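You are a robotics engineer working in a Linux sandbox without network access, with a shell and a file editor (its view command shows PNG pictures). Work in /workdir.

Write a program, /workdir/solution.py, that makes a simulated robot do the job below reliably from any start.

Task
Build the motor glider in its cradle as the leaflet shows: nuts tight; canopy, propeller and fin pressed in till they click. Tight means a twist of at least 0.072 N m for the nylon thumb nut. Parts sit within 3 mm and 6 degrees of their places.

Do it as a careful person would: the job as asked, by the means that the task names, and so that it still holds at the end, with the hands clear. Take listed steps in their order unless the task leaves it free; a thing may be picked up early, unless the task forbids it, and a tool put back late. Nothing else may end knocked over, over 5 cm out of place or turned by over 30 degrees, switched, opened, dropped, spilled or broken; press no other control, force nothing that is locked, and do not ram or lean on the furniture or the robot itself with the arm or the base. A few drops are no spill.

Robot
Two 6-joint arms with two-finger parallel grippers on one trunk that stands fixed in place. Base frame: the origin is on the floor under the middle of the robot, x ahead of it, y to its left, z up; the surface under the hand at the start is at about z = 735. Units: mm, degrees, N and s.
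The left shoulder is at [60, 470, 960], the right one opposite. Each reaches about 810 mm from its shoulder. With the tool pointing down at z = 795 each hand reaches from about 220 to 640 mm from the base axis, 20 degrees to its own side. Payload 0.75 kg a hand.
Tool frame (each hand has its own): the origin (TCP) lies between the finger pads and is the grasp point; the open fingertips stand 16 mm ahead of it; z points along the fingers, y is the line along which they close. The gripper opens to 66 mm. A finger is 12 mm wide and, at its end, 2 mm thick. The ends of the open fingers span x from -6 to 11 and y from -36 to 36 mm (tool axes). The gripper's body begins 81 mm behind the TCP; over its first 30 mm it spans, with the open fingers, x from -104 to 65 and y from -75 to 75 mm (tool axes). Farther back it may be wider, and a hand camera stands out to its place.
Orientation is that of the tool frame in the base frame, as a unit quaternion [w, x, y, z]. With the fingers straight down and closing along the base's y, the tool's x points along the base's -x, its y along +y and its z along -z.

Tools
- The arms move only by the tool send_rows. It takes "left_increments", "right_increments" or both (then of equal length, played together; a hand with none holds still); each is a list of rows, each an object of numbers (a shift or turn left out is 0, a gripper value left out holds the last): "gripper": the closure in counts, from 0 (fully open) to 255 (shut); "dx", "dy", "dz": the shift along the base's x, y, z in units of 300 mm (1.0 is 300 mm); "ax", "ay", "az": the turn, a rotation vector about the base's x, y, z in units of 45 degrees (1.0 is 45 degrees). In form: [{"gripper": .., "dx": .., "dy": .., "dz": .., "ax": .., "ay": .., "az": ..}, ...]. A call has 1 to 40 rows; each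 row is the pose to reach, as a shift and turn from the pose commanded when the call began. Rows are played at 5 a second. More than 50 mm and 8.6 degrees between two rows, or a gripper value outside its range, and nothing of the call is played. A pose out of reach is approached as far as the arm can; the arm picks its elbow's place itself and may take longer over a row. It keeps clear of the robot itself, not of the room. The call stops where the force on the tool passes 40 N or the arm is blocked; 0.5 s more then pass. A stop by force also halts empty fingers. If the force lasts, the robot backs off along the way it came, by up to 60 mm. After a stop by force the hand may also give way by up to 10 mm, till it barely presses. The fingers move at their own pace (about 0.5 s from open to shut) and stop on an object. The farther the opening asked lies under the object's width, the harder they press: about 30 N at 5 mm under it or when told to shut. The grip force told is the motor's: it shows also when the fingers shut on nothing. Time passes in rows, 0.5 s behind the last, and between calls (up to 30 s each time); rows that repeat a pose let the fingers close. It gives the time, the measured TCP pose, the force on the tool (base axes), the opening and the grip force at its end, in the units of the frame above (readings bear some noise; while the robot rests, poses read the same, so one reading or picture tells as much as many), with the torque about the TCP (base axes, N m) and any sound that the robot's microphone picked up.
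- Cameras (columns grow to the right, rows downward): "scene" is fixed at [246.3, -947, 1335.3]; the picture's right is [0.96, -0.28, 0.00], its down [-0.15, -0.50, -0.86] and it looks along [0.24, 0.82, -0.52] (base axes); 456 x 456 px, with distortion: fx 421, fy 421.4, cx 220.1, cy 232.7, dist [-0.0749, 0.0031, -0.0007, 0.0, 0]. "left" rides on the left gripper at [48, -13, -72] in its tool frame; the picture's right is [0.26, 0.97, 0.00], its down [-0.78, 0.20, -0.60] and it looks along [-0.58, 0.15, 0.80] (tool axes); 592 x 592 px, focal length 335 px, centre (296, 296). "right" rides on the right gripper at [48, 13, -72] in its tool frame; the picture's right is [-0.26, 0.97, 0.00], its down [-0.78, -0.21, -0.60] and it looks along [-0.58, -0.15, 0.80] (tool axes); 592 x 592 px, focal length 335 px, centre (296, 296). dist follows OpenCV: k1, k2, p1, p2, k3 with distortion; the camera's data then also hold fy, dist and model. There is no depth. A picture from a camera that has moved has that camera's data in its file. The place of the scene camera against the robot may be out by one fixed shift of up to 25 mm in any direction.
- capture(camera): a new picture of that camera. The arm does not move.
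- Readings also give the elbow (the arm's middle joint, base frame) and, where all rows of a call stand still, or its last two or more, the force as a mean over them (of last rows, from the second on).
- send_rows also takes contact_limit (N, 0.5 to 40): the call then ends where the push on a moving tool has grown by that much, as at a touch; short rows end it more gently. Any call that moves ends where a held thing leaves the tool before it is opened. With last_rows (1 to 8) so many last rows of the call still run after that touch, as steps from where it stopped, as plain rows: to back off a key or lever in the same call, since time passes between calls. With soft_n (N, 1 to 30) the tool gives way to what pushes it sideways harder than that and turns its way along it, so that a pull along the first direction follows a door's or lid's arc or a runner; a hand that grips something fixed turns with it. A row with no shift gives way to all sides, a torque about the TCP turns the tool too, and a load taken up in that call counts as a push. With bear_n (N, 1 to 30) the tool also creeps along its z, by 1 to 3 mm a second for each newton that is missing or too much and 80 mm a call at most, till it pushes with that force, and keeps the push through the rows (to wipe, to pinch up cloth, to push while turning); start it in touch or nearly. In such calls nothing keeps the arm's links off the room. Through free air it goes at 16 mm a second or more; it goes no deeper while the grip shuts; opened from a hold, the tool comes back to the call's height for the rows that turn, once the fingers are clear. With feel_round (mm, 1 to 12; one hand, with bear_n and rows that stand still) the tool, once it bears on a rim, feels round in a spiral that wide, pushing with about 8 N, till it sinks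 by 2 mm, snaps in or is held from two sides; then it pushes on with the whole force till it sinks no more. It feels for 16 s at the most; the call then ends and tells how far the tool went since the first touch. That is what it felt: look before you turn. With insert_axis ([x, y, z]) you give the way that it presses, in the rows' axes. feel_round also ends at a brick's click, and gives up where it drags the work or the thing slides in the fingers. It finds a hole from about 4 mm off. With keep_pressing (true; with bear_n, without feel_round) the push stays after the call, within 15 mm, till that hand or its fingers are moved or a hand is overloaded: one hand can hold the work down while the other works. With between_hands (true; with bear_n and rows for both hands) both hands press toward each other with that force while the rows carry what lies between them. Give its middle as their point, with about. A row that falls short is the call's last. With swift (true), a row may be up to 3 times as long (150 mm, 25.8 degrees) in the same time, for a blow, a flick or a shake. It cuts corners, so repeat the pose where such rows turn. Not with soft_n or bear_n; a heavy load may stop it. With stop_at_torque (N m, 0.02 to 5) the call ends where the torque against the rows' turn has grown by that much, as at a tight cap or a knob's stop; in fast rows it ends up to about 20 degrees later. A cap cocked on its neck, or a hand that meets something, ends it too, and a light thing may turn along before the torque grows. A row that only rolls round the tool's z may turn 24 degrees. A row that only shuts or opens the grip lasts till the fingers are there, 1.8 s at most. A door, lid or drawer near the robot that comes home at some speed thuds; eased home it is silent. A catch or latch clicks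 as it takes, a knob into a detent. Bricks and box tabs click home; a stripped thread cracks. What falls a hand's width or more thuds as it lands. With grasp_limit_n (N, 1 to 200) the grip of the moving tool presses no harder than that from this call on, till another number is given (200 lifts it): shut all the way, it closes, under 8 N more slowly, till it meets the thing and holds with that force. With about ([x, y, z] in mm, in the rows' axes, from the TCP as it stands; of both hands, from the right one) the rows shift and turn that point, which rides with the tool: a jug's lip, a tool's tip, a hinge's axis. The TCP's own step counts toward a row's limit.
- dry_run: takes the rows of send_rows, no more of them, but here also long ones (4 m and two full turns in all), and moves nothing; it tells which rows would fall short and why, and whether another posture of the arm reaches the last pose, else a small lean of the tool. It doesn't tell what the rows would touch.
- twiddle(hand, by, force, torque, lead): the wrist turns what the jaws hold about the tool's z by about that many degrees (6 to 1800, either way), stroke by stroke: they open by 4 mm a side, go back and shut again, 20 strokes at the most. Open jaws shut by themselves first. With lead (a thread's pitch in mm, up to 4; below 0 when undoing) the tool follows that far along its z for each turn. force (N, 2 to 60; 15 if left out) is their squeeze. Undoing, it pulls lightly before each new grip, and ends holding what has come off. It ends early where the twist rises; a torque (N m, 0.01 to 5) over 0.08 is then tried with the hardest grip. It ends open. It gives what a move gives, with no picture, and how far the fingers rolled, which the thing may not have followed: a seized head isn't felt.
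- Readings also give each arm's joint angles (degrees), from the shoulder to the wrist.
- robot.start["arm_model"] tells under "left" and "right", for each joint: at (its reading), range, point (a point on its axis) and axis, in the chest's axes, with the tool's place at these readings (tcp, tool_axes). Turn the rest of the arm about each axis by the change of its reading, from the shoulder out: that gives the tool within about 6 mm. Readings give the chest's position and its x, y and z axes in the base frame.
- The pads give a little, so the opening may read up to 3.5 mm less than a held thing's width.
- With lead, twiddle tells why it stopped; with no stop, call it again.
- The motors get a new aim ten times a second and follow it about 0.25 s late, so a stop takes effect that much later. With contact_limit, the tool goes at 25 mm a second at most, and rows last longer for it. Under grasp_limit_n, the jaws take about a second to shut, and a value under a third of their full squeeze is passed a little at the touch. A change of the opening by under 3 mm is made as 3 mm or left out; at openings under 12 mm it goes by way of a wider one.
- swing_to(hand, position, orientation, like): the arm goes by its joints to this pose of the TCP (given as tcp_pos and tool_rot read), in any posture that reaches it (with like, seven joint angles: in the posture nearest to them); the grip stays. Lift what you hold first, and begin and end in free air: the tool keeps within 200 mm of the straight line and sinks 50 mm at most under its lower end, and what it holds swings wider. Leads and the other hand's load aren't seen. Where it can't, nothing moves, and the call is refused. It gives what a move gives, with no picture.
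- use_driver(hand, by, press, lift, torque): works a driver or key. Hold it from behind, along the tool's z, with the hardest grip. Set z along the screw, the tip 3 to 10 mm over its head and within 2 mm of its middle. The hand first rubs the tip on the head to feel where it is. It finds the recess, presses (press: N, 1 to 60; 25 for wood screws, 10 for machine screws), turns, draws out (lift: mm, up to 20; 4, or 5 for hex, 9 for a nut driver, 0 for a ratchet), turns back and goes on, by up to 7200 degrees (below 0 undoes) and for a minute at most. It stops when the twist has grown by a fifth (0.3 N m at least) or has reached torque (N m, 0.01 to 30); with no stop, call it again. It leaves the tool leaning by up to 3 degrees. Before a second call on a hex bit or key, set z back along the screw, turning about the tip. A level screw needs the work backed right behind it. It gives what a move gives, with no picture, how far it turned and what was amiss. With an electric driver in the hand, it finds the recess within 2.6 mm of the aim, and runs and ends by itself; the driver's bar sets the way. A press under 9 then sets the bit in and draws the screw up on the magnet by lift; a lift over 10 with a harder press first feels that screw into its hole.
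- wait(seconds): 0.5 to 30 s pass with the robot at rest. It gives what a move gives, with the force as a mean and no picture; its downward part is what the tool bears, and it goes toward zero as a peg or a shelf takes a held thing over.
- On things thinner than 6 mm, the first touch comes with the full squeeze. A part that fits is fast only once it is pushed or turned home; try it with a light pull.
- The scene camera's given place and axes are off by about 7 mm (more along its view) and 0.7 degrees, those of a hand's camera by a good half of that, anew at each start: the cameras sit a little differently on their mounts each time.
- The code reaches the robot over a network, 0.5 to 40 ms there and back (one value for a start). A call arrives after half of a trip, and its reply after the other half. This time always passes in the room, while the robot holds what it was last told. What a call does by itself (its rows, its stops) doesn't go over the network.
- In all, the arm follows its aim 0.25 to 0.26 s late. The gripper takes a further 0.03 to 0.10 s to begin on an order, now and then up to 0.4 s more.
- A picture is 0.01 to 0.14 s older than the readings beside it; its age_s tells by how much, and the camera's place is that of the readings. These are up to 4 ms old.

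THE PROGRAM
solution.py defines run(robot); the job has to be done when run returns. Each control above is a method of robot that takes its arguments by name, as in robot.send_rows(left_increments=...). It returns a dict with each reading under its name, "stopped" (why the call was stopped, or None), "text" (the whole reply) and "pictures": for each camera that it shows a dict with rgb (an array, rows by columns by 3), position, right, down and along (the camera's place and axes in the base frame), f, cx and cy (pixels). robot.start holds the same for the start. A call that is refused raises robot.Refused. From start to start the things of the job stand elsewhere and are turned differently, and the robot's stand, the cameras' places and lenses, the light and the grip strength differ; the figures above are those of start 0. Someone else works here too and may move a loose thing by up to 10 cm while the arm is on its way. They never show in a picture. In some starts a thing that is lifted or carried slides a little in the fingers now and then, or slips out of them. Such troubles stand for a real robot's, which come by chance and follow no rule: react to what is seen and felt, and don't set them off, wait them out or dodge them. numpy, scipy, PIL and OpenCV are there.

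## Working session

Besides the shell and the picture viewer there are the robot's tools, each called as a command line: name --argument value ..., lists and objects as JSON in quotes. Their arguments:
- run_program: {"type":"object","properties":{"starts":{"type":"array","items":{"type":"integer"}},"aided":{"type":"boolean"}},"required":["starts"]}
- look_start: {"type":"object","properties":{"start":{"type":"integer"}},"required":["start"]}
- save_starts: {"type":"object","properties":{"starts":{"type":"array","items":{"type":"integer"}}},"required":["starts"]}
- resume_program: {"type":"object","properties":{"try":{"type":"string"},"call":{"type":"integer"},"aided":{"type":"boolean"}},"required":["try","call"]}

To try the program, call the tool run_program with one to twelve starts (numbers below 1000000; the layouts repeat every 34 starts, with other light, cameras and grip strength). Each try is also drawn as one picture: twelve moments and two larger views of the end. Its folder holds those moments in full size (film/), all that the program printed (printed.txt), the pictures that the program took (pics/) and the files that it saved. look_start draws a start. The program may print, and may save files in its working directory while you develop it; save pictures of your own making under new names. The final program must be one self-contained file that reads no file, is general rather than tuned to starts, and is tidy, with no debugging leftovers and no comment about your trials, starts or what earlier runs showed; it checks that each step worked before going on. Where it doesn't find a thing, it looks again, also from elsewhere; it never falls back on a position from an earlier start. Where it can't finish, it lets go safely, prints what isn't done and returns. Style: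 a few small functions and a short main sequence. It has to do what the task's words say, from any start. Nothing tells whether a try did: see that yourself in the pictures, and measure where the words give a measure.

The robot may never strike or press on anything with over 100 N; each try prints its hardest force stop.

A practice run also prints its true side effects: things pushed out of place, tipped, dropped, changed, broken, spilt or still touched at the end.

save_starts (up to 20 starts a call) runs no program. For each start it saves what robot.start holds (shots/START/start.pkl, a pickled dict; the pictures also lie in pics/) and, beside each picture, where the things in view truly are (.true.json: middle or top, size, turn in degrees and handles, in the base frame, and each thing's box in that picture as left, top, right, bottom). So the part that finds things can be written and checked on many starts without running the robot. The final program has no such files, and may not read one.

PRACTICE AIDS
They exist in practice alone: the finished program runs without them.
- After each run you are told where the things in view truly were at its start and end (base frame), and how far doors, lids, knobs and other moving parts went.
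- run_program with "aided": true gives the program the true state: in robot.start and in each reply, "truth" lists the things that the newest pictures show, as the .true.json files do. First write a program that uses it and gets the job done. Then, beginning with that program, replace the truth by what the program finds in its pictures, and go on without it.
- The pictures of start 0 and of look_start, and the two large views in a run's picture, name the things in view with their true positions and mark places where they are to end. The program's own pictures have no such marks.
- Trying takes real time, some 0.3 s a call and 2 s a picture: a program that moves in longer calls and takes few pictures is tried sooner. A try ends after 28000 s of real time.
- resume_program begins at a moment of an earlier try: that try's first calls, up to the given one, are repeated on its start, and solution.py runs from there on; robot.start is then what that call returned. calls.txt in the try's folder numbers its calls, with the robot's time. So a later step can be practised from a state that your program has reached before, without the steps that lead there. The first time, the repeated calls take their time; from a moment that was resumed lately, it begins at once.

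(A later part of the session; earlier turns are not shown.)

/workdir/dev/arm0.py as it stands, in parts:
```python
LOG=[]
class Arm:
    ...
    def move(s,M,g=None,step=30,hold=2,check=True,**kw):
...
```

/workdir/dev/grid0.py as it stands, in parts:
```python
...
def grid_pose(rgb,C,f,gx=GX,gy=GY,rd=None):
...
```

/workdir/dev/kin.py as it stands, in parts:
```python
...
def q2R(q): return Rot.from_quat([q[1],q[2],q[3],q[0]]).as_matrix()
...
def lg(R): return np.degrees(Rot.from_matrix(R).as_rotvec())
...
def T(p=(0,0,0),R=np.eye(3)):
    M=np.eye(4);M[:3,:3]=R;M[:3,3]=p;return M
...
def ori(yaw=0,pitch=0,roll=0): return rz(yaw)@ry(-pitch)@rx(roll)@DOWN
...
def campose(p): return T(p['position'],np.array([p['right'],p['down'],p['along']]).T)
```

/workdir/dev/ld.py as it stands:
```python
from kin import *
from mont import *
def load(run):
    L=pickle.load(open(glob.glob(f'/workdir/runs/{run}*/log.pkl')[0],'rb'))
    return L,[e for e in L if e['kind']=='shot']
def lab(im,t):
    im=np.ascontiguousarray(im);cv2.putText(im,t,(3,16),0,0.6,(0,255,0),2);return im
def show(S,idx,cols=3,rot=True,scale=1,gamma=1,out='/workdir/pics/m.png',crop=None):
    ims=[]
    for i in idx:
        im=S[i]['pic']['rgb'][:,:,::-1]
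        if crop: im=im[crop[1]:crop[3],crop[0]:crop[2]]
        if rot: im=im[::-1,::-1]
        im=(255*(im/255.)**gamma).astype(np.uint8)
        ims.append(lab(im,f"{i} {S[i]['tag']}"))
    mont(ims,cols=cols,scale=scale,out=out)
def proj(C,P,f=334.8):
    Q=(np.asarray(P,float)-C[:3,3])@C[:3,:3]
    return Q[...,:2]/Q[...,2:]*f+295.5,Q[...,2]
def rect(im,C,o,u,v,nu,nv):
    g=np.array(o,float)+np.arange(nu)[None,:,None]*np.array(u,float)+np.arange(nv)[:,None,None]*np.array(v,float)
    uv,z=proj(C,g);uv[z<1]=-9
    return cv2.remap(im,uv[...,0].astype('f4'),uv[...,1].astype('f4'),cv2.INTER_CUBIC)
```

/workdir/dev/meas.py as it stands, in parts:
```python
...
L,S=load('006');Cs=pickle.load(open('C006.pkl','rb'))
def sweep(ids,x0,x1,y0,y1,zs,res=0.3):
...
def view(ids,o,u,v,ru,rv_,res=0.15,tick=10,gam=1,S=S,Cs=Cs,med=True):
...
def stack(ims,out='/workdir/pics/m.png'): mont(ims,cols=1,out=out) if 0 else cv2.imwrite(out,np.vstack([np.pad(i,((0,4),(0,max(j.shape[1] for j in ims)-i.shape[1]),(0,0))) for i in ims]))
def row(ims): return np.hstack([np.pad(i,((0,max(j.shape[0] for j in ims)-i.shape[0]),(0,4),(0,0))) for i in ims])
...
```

View /workdir/pics/m.png

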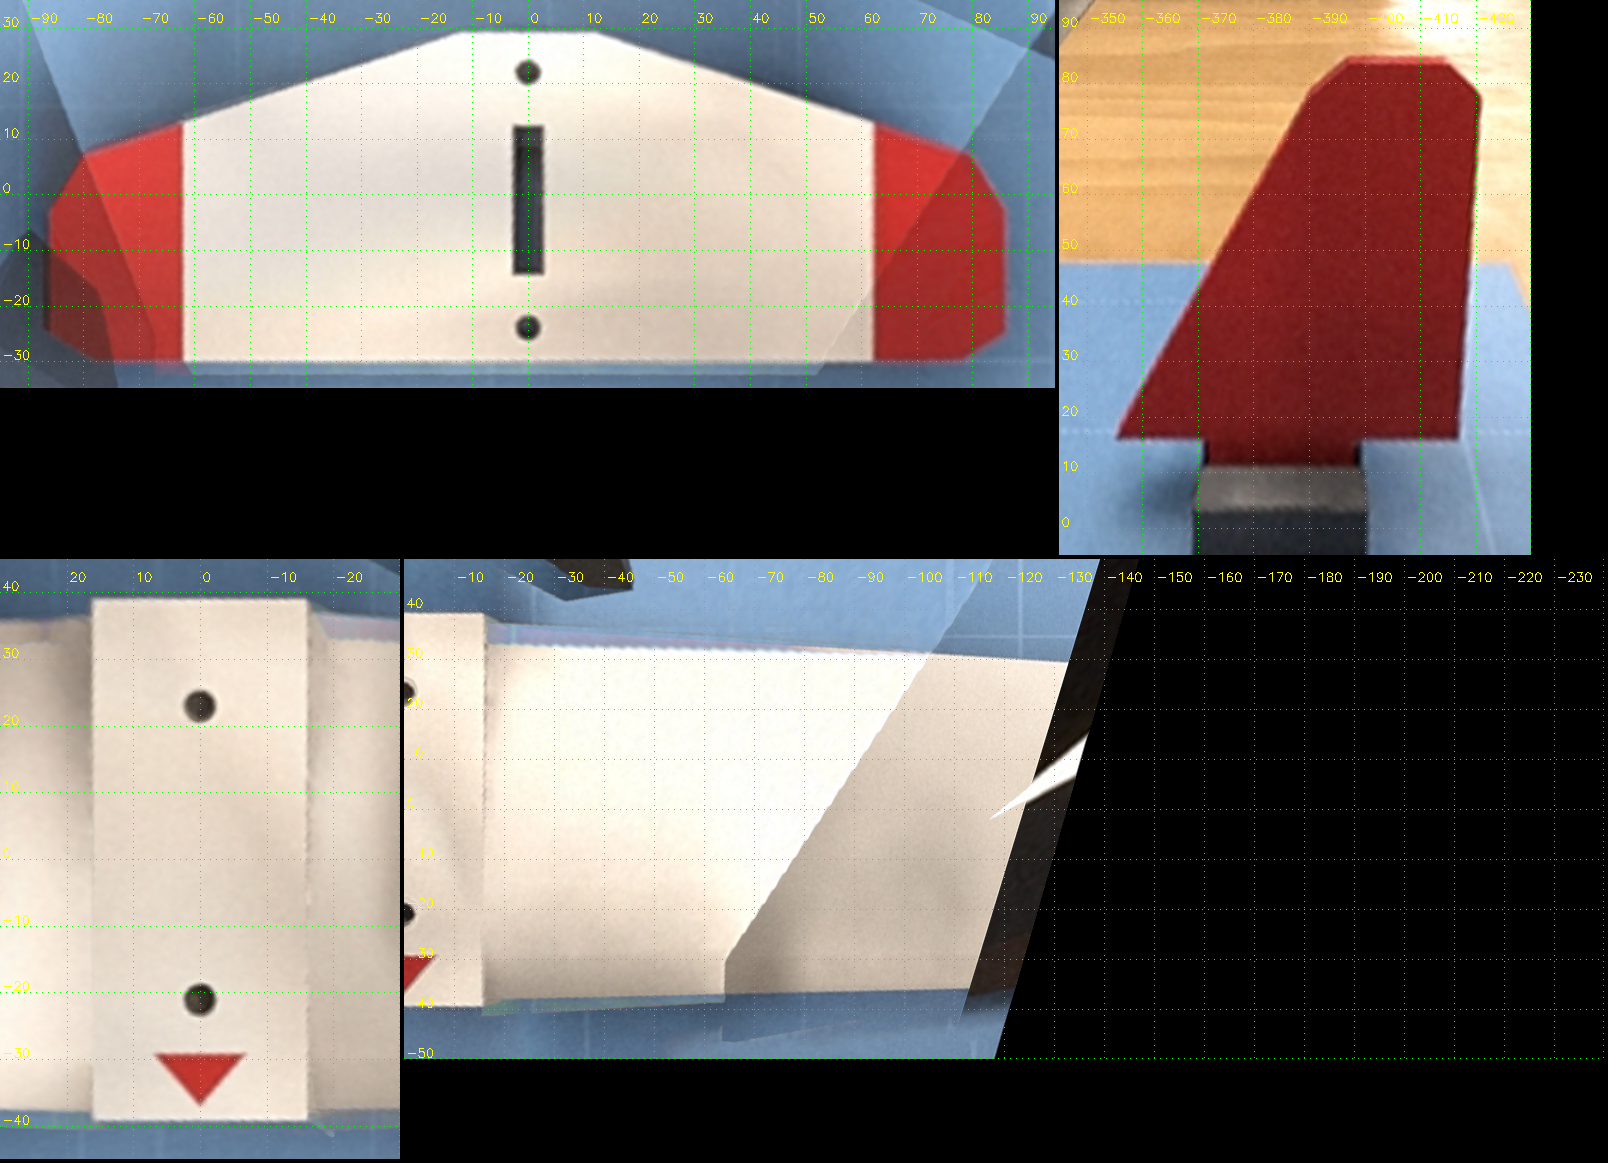

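```bash
cd /workdir/dev
python3 -c "
from meas import *
print([sweep([55,60,56,50],-150,-80,y-6,y+6,np.arange(15,40,.25)) for y in (-160,-150)],[sweep([18,40,41,35],-135,-95,y-15,y+15,np.arange(15,40,.25)) for y in (160,)])
w3=[view([i],(-115,0,24),(0,1,0),(1,0,0),(245,20),(50,-50),res=0.28) for i in (40,41)]
w4=[view([i],(-115,0,24),(0,1,0),(1,0,0),(-20,-245),(50,-50),res=0.28) for i in (55,45)]
e=[view([i],(-115,16,0),(1,0,0),(0,0,1),(-45,45),(50,-5),res=0.2) for i in (41,)]+[view([i],(-115,-16,0),(1,0,0),(0,0,1),(-45,45),(50,-5),res=0.2) for i in (45,)]+[view([i],(-154,0,0),(0,1,0),(0,0,1),(60,-60),(50,-5),res=0.2) for i in (42,)]
stack([row(w3),row(w4),row(e)])
"
```

```text
[(np.float64(28.75), np.float32(0.1)), (np.float64(32.25), np.float32(0.09))] [(np.float64(27.5), np.float32(0.14))]
```

View /workdir/pics/m.png

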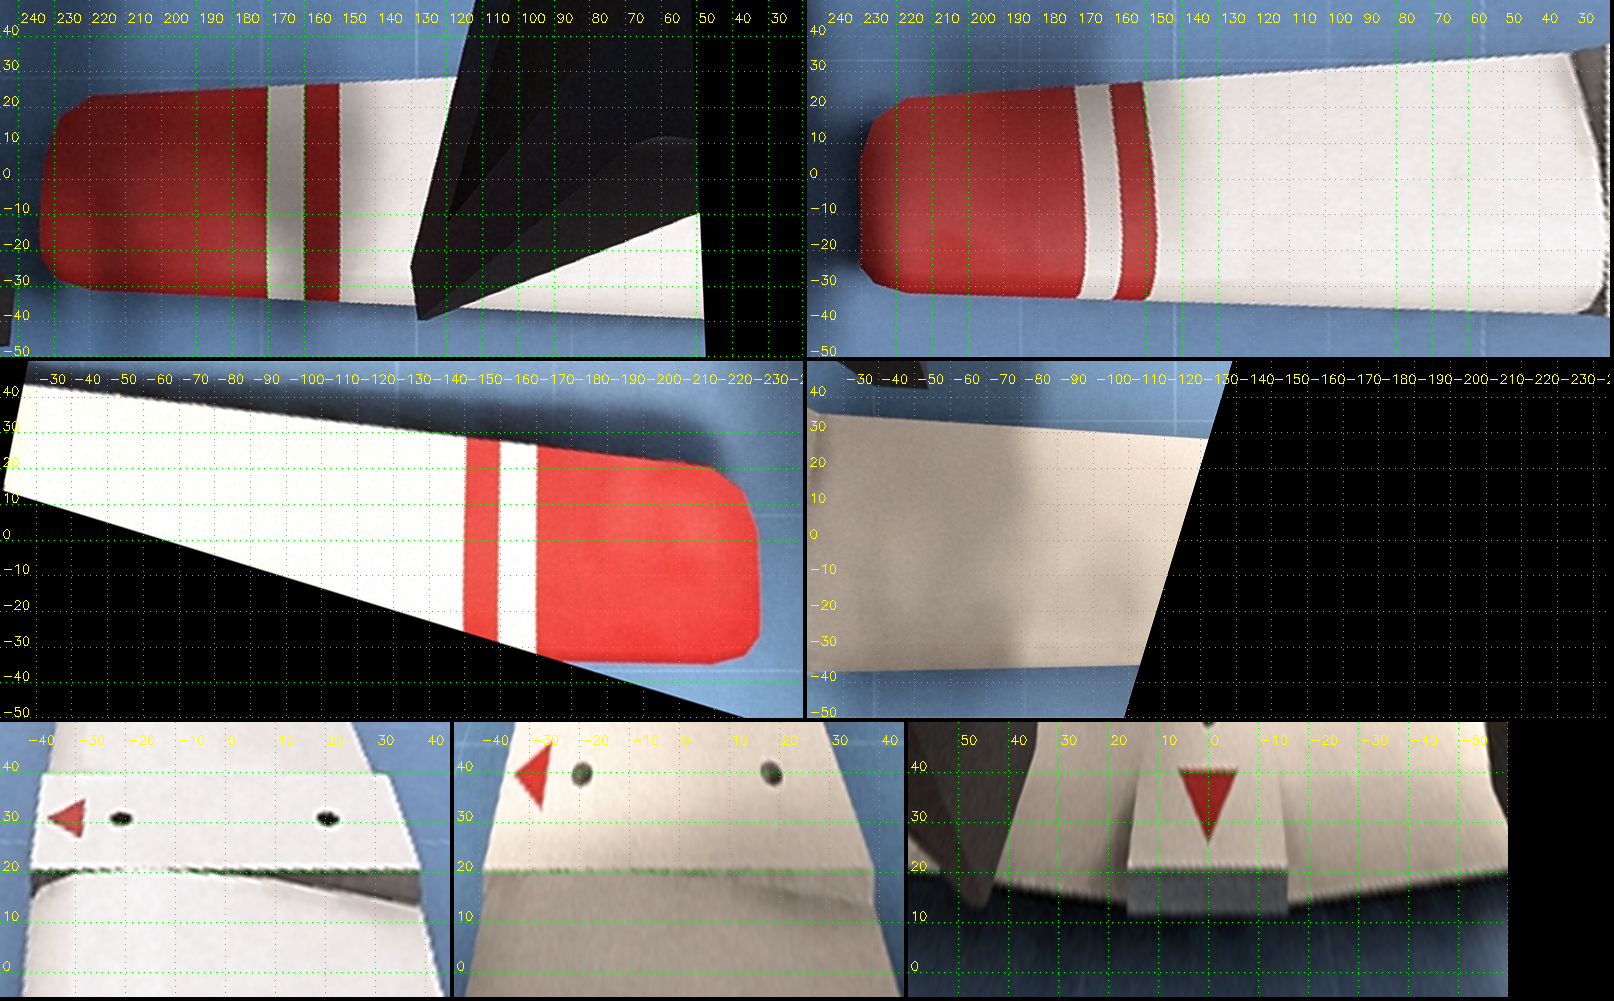

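```bash
cd /workdir/dev
cat > m7.py <<'E'
from grid0 import *
import meas
D={}
for run,b in (('007_start6',(455,-70)),('007_start2',(505,-70)),('007_start7',(505,-20))):
    L7,S7=load(run);C7={}
    for i,s in enumerate(S7):
        C=T([-b[0],-b[1],-747])@campose(s['pic']);g=grid_pose(s['pic']['rgb'],C,334.8);C7[i]=g['C']
        if __name__=='__main__': print(run,i,s['tag'],g['n'],'%.2f %.2f'%(g['frac'],g['rms']),(g['C']-C)[:3,3].round(1),lg(g['C'][:3,:3]@C[:3,:3].T).round(1))
    D[run[-1]]=(S7,C7)
def around(S,Cs,i,P,w=70,sc=3,gam=0.7):
    uv=proj(Cs[i],P)[0].round().astype(int);im=np.pad(S[i]['pic']['rgb'],((w,w),(w,w),(0,0)))[uv[1]:uv[1]+2*w,uv[0]:uv[0]+2*w][::-1,::-1,::-1]
    return lab((255*(cv2.resize(im,None,fx=sc,fy=sc,interpolation=cv2.INTER_CUBIC)/255)**gam).astype('u1'),str(i))
if __name__=='__main__':
    a=[around(*D[k],i,p,100,2) for k,p,ii in (('6',(64,259,12),(0,1)),('7',(66,279,12),(0,1))) for i in ii]
    b=[around(meas.S,meas.Cs,i,(-109,-326,13),50,4) for i in (55,58,60,65)]
    c=[around(*D['6'],i,(-143,-378,13),50,4) for i in (2,3,4)]+[around(meas.S,meas.Cs,47,(64,-55,6),50,4)]
    meas.stack([meas.row(a),meas.row(b),meas.row(c)])
E
python3 m7.py
```

```text
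007_start6 0 can 1412 0.91 0.26 [-3.4  1.9 -0.2] [ 3.3 -2.6 -4.7]
007_start6 1 can 1022 0.93 0.26 [-9.3 -6.8 -3.1] [ 2.5 -2.9 -4. ]
007_start6 2 servo 755 1.00 0.23 [-0.9  2.5  0.2] [ 0.7  0.4 -1.6]
007_start6 3 servo 1055 0.96 0.25 [-3.9 -1.2 -1.2] [ 0.5 -0.1 -1.5]
007_start6 4 servo 1281 0.97 0.29 [-1.2  2.5  1.3] [ 0.3  0.4 -1.4]
007_start2 0 can 1840 0.89 0.25 [2.3 4.2 2.2] [ 1.3 -0.1 -1. ]
007_start2 1 can 1274 0.97 0.29 [-4.1  0.7 -1. ] [ 1.4 -1.4 -0.6]
007_start2 2 servo 128 1.00 0.26 [ 13.4 -20.    9.9] [ 6.  -2.4  2.7]
007_start2 3 servo 758 0.94 0.37 [-2.9  4.9 -0. ] [ 0.6 -0.5 -2.7]
007_start2 4 servo 684 0.98 0.26 [3.8 0.5 3.1] [ 2.8  0.2 -2.8]
007_start7 0 can 1466 0.83 0.24 [-0.2 -7.1 -6.8] [-1.1 -3.1  2.9]
007_start7 1 can 1271 0.92 0.29 [ 0.6 -2.3 -3.8] [-2.3 -2.8  2.1]
007_start7 2 servo 1100 0.94 0.26 [  3.6 -12.2  -0. ] [-1.7  1.6  2.7]
007_start7 3 servo 568 0.97 0.29 [ 7.7 -4.1 -1.4] [ 0.3 -0.5  3.3]
007_start7 4 servo 1043 0.90 0.29 [ 6.7  1.6 -2.1] [1.4 0.4 3.5]
007_start7 5 servo 1661 0.92 0.25 [ 5.7 -8.2 -0.6] [2.9 1.1 3.2]
```

View /workdir/pics/m.png

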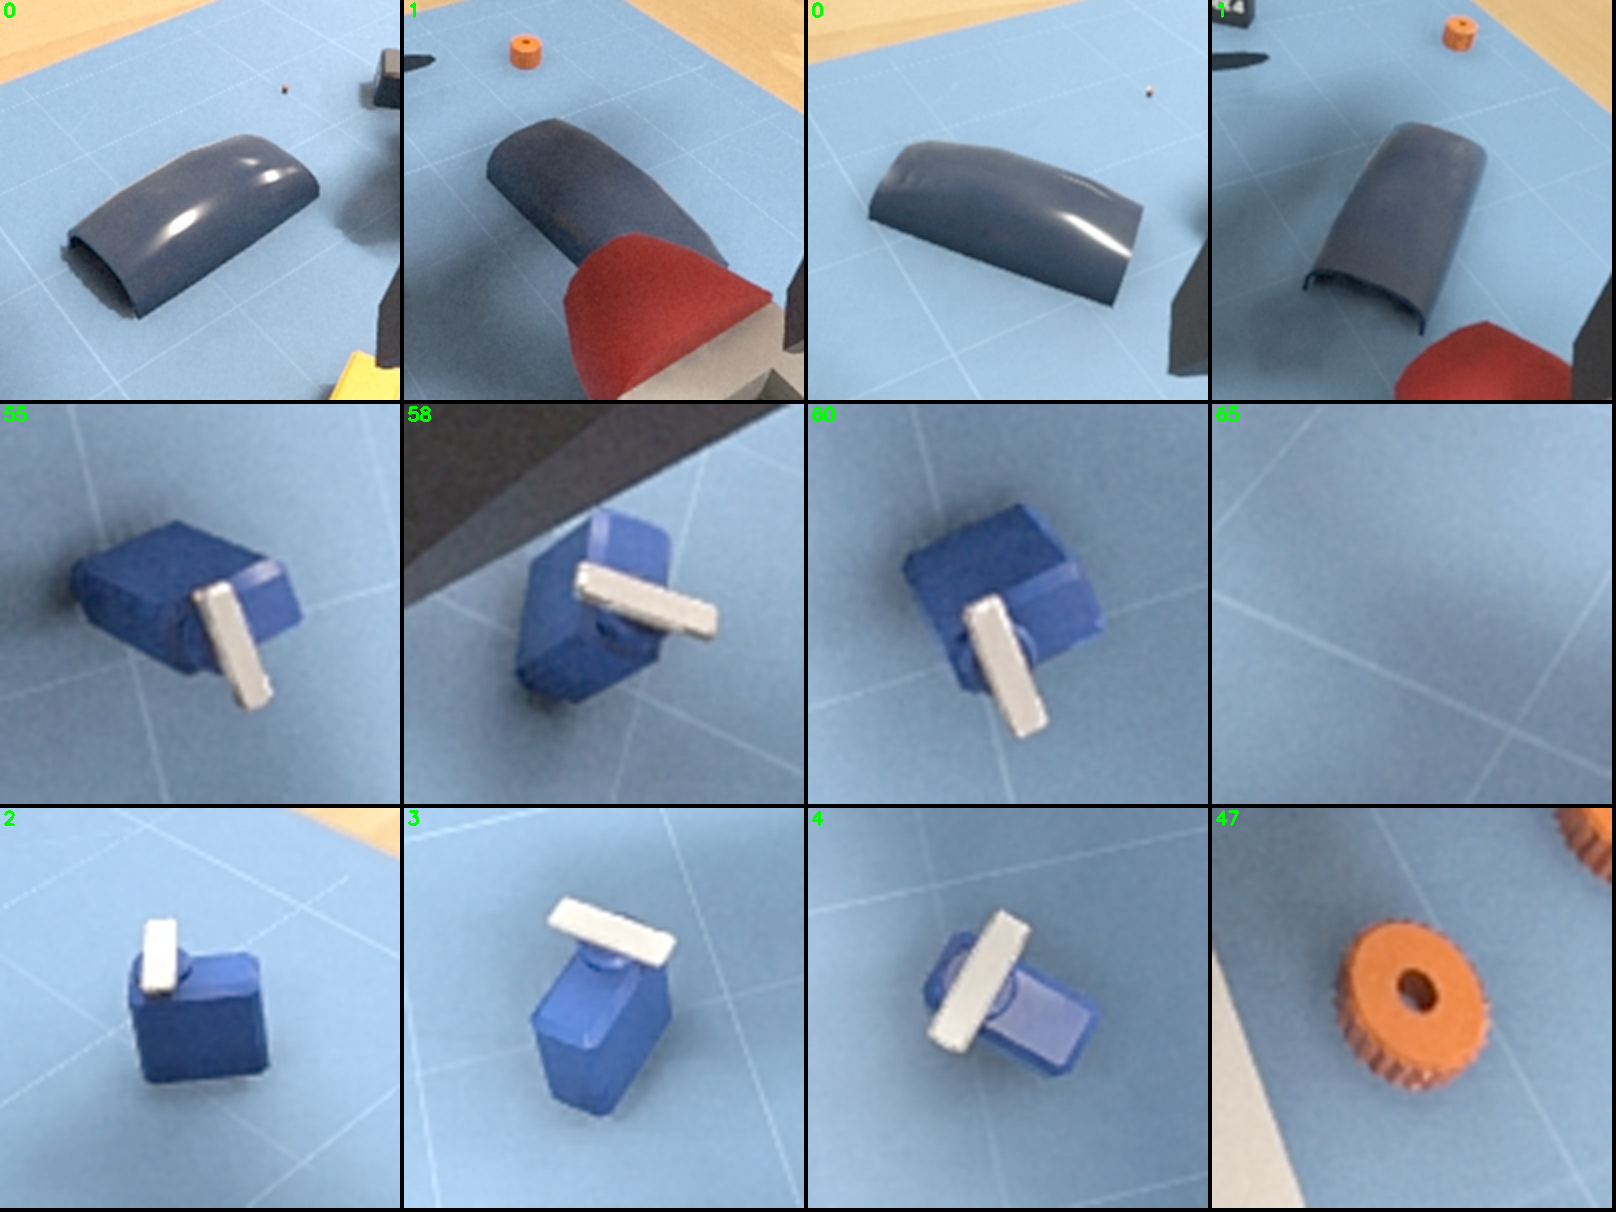

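```bash
cd /workdir
cat dev/kin.py dev/arm0.py > solution.py; cat >> solution.py <<'E'
def run(robot):
    L=Arm(robot,'left');R=Arm(robot,'right')
    M=T([520,-330,900],ori(20,20));R.move(M,hold=3)
    def st(tag,r):
        LOG.append(dict(kind='x',tag=tag,r=r));print(tag,r['time'],r['right_tcp_pos'],lg(q2R(r['right_tool_rot'])@M[:3,:3].T).round(1),r['right_wrist_force'],r['stopped'] or '',[(k,v) for k,v in r.items() if not k.startswith(('left','right_','chest','time','text','stopped','pictures','right joints'))] or '')
    go=lambda rows,**k:robot.send_rows(right_increments=rows,**k)
    for k in range(5): st('zero',go([dict(dx=0)]))
    for k in range(3): st('zero5',go([dict(dx=0)]*5))
    for k in range(8): st('tiny',go([dict(dz=-.1/300)]))
    for k in range(8): st('1mm',go([dict(dz=-1/300)]))
    for k in range(6): st('1mm h3',go([dict(dz=-1/300)]*4))
    for k in range(4): st('grip',go([dict(gripper=255-k*40)]))
    R.cmd=M@np.eye(4);R.cmd[2,3]-=14.8
    R.move(T([350,-450,790],ori(20,20)),g=255);st('low',R.last)
    st('touch',go([dict(dz=-4*k/300) for k in range(1,13)],contact_limit=4))
    st('zero',go([dict(dx=0)]*2))
    st('-2',go([dict(dz=-2/300)]*2))
    st('-2',go([dict(dz=-2/300)]*2))
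    st('-4',go([dict(dz=-4/300)]*2))
    st('+4',go([dict(dz=4/300)]*2))
    st('+4',go([dict(dz=4/300)]*2))
    st('+4',go([dict(dz=4/300)]*2))
    st('+4',go([dict(dz=4/300)]*2))
    st('bear',go([dict(dz=0)]*5,bear_n=5,insert_axis=[0,0,-1]))
    st('zero',go([dict(dx=0)]*2))
    st('+20',go([dict(dz=20/300)]*2))
    pickle.dump(LOG,open('log.pkl','wb'))
E
```

```text
(no output)
```

run_program --starts '[3]'

```text
start 3: the program ran to its end; ended at 52 s after 48 calls; force stops 1, the hardest at 44 N; side effects: none; picture: runs/008_start3/film.png
truly, at the start (base frame, mm): slim battery middle [534.0, 296.0, 757.0], turned -26.0 degrees; glider receiver middle [701.0, 365.0, 757.0], turned 109.0 degrees; tail servo middle [535.0, -372.0, 760.0], turned -40.0 degrees; tail servo middle [522.0, -201.0, 760.0], turned 33.0 degrees; glider wing middle [440.0, -20.0, 769.0], turned 0.0 degrees; glider tailplane middle [575.0, -304.0, 759.0], turned -90.0 degrees; glider canopy middle [594.0, 207.0, 759.0], turned -170.0 degrees; nylon thumb nut middle [636.0, 384.0, 753.0], turned 153.0 degrees; nylon thumb nut middle [639.0, -74.0, 753.0], turned -139.0 degrees; glider fin middle [655.0, -408.0, 789.0], turned -90.0 degrees; glider propeller middle [557.0, 361.0, 768.0], turned -180.0 degrees; glider fuselage middle [570.0, -24.0, 815.0], turned -90.0 degrees; blue project board middle [555.0, -20.0, 771.0], turned -90.0 degrees
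truly, at the end (base frame, mm): slim battery middle [534.0, 296.0, 757.0], turned -26.0 degrees; glider receiver middle [701.0, 365.0, 757.0], turned 109.0 degrees; tail servo middle [535.0, -372.0, 760.0], turned -40.0 degrees; tail servo middle [522.0, -201.0, 760.0], turned 33.0 degrees; glider wing middle [440.0, -20.0, 769.0], turned 0.0 degrees; glider tailplane middle [575.0, -304.0, 759.0], turned -90.0 degrees; glider canopy middle [594.0, 207.0, 759.0], turned -170.0 degrees; nylon thumb nut middle [636.0, 384.0, 753.0], turned 153.0 degrees; nylon thumb nut middle [639.0, -74.0, 753.0], turned -139.0 degrees; glider fin middle [655.0, -408.0, 789.0], turned -90.0 degrees; glider propeller middle [557.0, 361.0, 768.0], turned -180.0 degrees; glider fuselage middle [570.0, -24.0, 815.0], turned -90.0 degrees
]  
1mm 20.8 [519.0, -330.8, 899.1] [0.9 0.3 0. ] [0.3, -0.5, 1.4]  
1mm 21.5 [519.0, -330.8, 898.7] [0.9 0.3 0. ] [0.6, 0.5, 1.3]  
1mm 22.2 [519.3, -330.6, 897.4] [0.9 0.3 0. ] [0.3, -0.1, 0.4]  
1mm 23.0 [518.8, -331.0, 896.0] [0.9 0.3 0. ] [0.4, 0.0, 1.7]  
1mm h3 24.3 [519.0, -330.8, 894.5] [0.9 0.4 0. ] [0.3, 0.3, 0.4]  
1mm h3 25.6 [518.6, -331.0, 893.2] [ 0.9  0.4 -0.1] [0.5, 1.0, 0.5]  
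1mm h3 26.9 [518.5, -331.0, 892.2] [ 0.9  0.4 -0.1] [0.2, -0.1, 0.5]  
1mm h3 28.2 [518.7, -331.0, 891.4] [ 0.9  0.4 -0.1] [-0.2, 0.6, 0.4]  
1mm h3 29.6 [518.6, -331.0, 891.2] [ 0.9  0.4 -0.1] [-0.4, 0.1, 0.2]  
1mm h3 30.9 [519.1, -330.9, 890.8] [ 0.9  0.3 -0.1] [0.6, -0.2, 0.7]  
grip 32.0 [518.6, -330.2, 890.6] [0.9 0.4 0.3] [0.5, -0.1, 0.6]  
grip 32.9 [518.5, -330.1, 890.4] [0.9 0.4 0.3] [0.0, 0.1, 0.3]  
grip 33.8 [518.4, -330.2, 890.2] [0.9 0.4 0.3] [0.8, 0.3, 0.7]  
grip 34.7 [518.5, -330.2, 889.9] [0.9 0.4 0.3] [0.0, 0.3, -0.2]  
low 37.2 [345.8, -449.7, 793.0] [1.4 0.8 0.4] [1.9, 0.7, -1.1]  
touch 40.5 [348.1, -450.5, 751.5] [1.1 0.1 0.5] [0.1, -1.0, 4.4] stopped in row 12 (right hand): the force on the tool changed by as much as was asked; the commanded pose now lies on the row's line, as far along as the tool got 
zero 41.5 [348.1, -450.5, 751.5] [1.  0.1 0.6] [-1.6, -1.1, 2.4]  
-2 42.4 [348.6, -450.9, 751.5] [ 1.1 -0.2  0.6] [-6.3, -0.5, 11.6]  
-2 43.3 [348.8, -450.9, 751.7] [ 1.  -0.4  0.5] [-8.5, -1.3, 16.6]  
-4 44.5 [347.7, -448.7, 751.6] [ 0.8 -0.8  0.8] [-0.9, 2.1, 5.5] stopped in row 2 (right hand): the force on the tool passed its limit at 44 N (the readings are from after the stop); the commanded pose is now the measured one [('stops so far', '1, the hardest at 44 N')]
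+4 45.5 [346.5, -451.1, 752.4] [ 0.7 -0.5  0.6] [0.2, -0.2, -1.4]  [('stops so far', '1, the hardest at 44 N')]
+4 46.4 [347.5, -451.0, 756.9] [ 0.7 -0.7  0.7] [0.1, 0.6, -1.1]  [('stops so far', '1, the hardest at 44 N')]
+4 47.3 [347.2, -451.0, 760.4] [ 0.7 -0.6  0.7] [1.1, -0.9, -1.3]  [('stops so far', '1, the hardest at 44 N')]
+4 48.2 [347.6, -451.2, 764.5] [ 0.7 -0.6  0.7] [0.7, 1.3, -0.9]  [('stops so far', '1, the hardest at 44 N')]
bear 49.7 [348.7, -451.4, 757.6] [ 0.7 -0.9  0.2] [-0.7, 0.2, 0.4]  [('stops so far', '1, the hardest at 44 N')]
zero 50.6 [348.9, -451.4, 757.6] [ 0.9 -1.   0.1] [-0.5, 0.1, 1.4]  [('stops so far', '1, the hardest at 44 N')]
+20 51.6 [347.9, -451.3, 774.7] [ 1.  -0.4  0.3] [1.0, -0.6, -0.4]  [('stops so far', '1, the hardest at 44 N')]
```

```bash
cd /workdir; head -24 runs/008*/printed.txt | cut -c1-120
```

```text
zero 4.1 [518.6, -330.8, 906.6] [0.9 0.4 0. ] [0.9, 0.8, 0.3]  
zero 4.8 [518.5, -330.8, 906.4] [0.8 0.5 0. ] [-1.0, 0.9, 1.0]  
zero 5.5 [518.4, -330.8, 906.3] [0.8 0.5 0. ] [-0.4, 0.4, 0.9]  
zero 6.2 [518.5, -330.9, 906.0] [0.8 0.5 0. ] [-0.6, 0.5, 0.1]  
zero 6.9 [518.5, -331.0, 905.9] [0.8 0.5 0. ] [0.8, 0.6, 1.9]  
zero5 8.5 [518.4, -331.0, 905.6] [0.8 0.5 0. ] [-1.3, -0.2, 0.3]  
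zero5 10.0 [518.3, -330.9, 905.3] [0.8 0.6 0.1] [-0.3, 0.1, 0.4]  
zero5 11.5 [518.2, -331.0, 905.1] [0.9 0.6 0.1] [-0.7, -0.5, 0.6]  
tiny 12.2 [518.3, -331.0, 905.0] [0.8 0.6 0.1] [0.3, -0.5, 0.7]  
tiny 12.9 [518.3, -331.0, 904.9] [0.9 0.6 0.1] [0.7, 0.2, 1.5]  
tiny 13.6 [518.8, -330.8, 905.0] [0.9 0.4 0. ] [0.3, 0.4, 1.7]  
tiny 14.4 [518.7, -330.9, 904.8] [0.9 0.4 0. ] [0.9, 0.1, 1.7]  
tiny 15.1 [518.5, -331.0, 904.8] [0.9 0.4 0. ] [0.2, 0.0, 0.6]  
tiny 15.8 [518.4, -331.0, 904.6] [0.8 0.5 0. ] [-0.3, -0.1, 0.8]  
tiny 16.5 [519.1, -330.9, 903.8] [0.9 0.3 0. ] [0.4, 0.0, 1.6]  
tiny 17.2 [519.0, -331.0, 903.6] [0.9 0.4 0. ] [0.0, 0.7, 0.2]  
1mm 17.9 [519.0, -330.7, 902.7] [0.9 0.3 0. ] [1.0, -0.4, 1.2]  
1mm 18.7 [518.9, -330.8, 902.5] [0.9 0.3 0. ] [0.9, 0.2, 1.4]  
1mm 19.4 [519.1, -330.8, 901.1] [0.9 0.3 0. ] [0.2, 0.1, 0.8]  
1mm 20.1 [519.0, -330.8, 900.7] [0.9 0.3 0. ] [0.6, 0.2, -0.1]  
1mm 20.8 [519.0, -330.8, 899.1] [0.9 0.3 0. ] [0.3, -0.5, 1.4]  
1mm 21.5 [519.0, -330.8, 898.7] [0.9 0.3 0. ] [0.6, 0.5, 1.3]  
1mm 22.2 [519.3, -330.6, 897.4] [0.9 0.3 0. ] [0.3, -0.1, 0.4]  
1mm 23.0 [518.8, -331.0, 896.0] [0.9 0.3 0. ] [0.4, 0.0, 1.7]  
```

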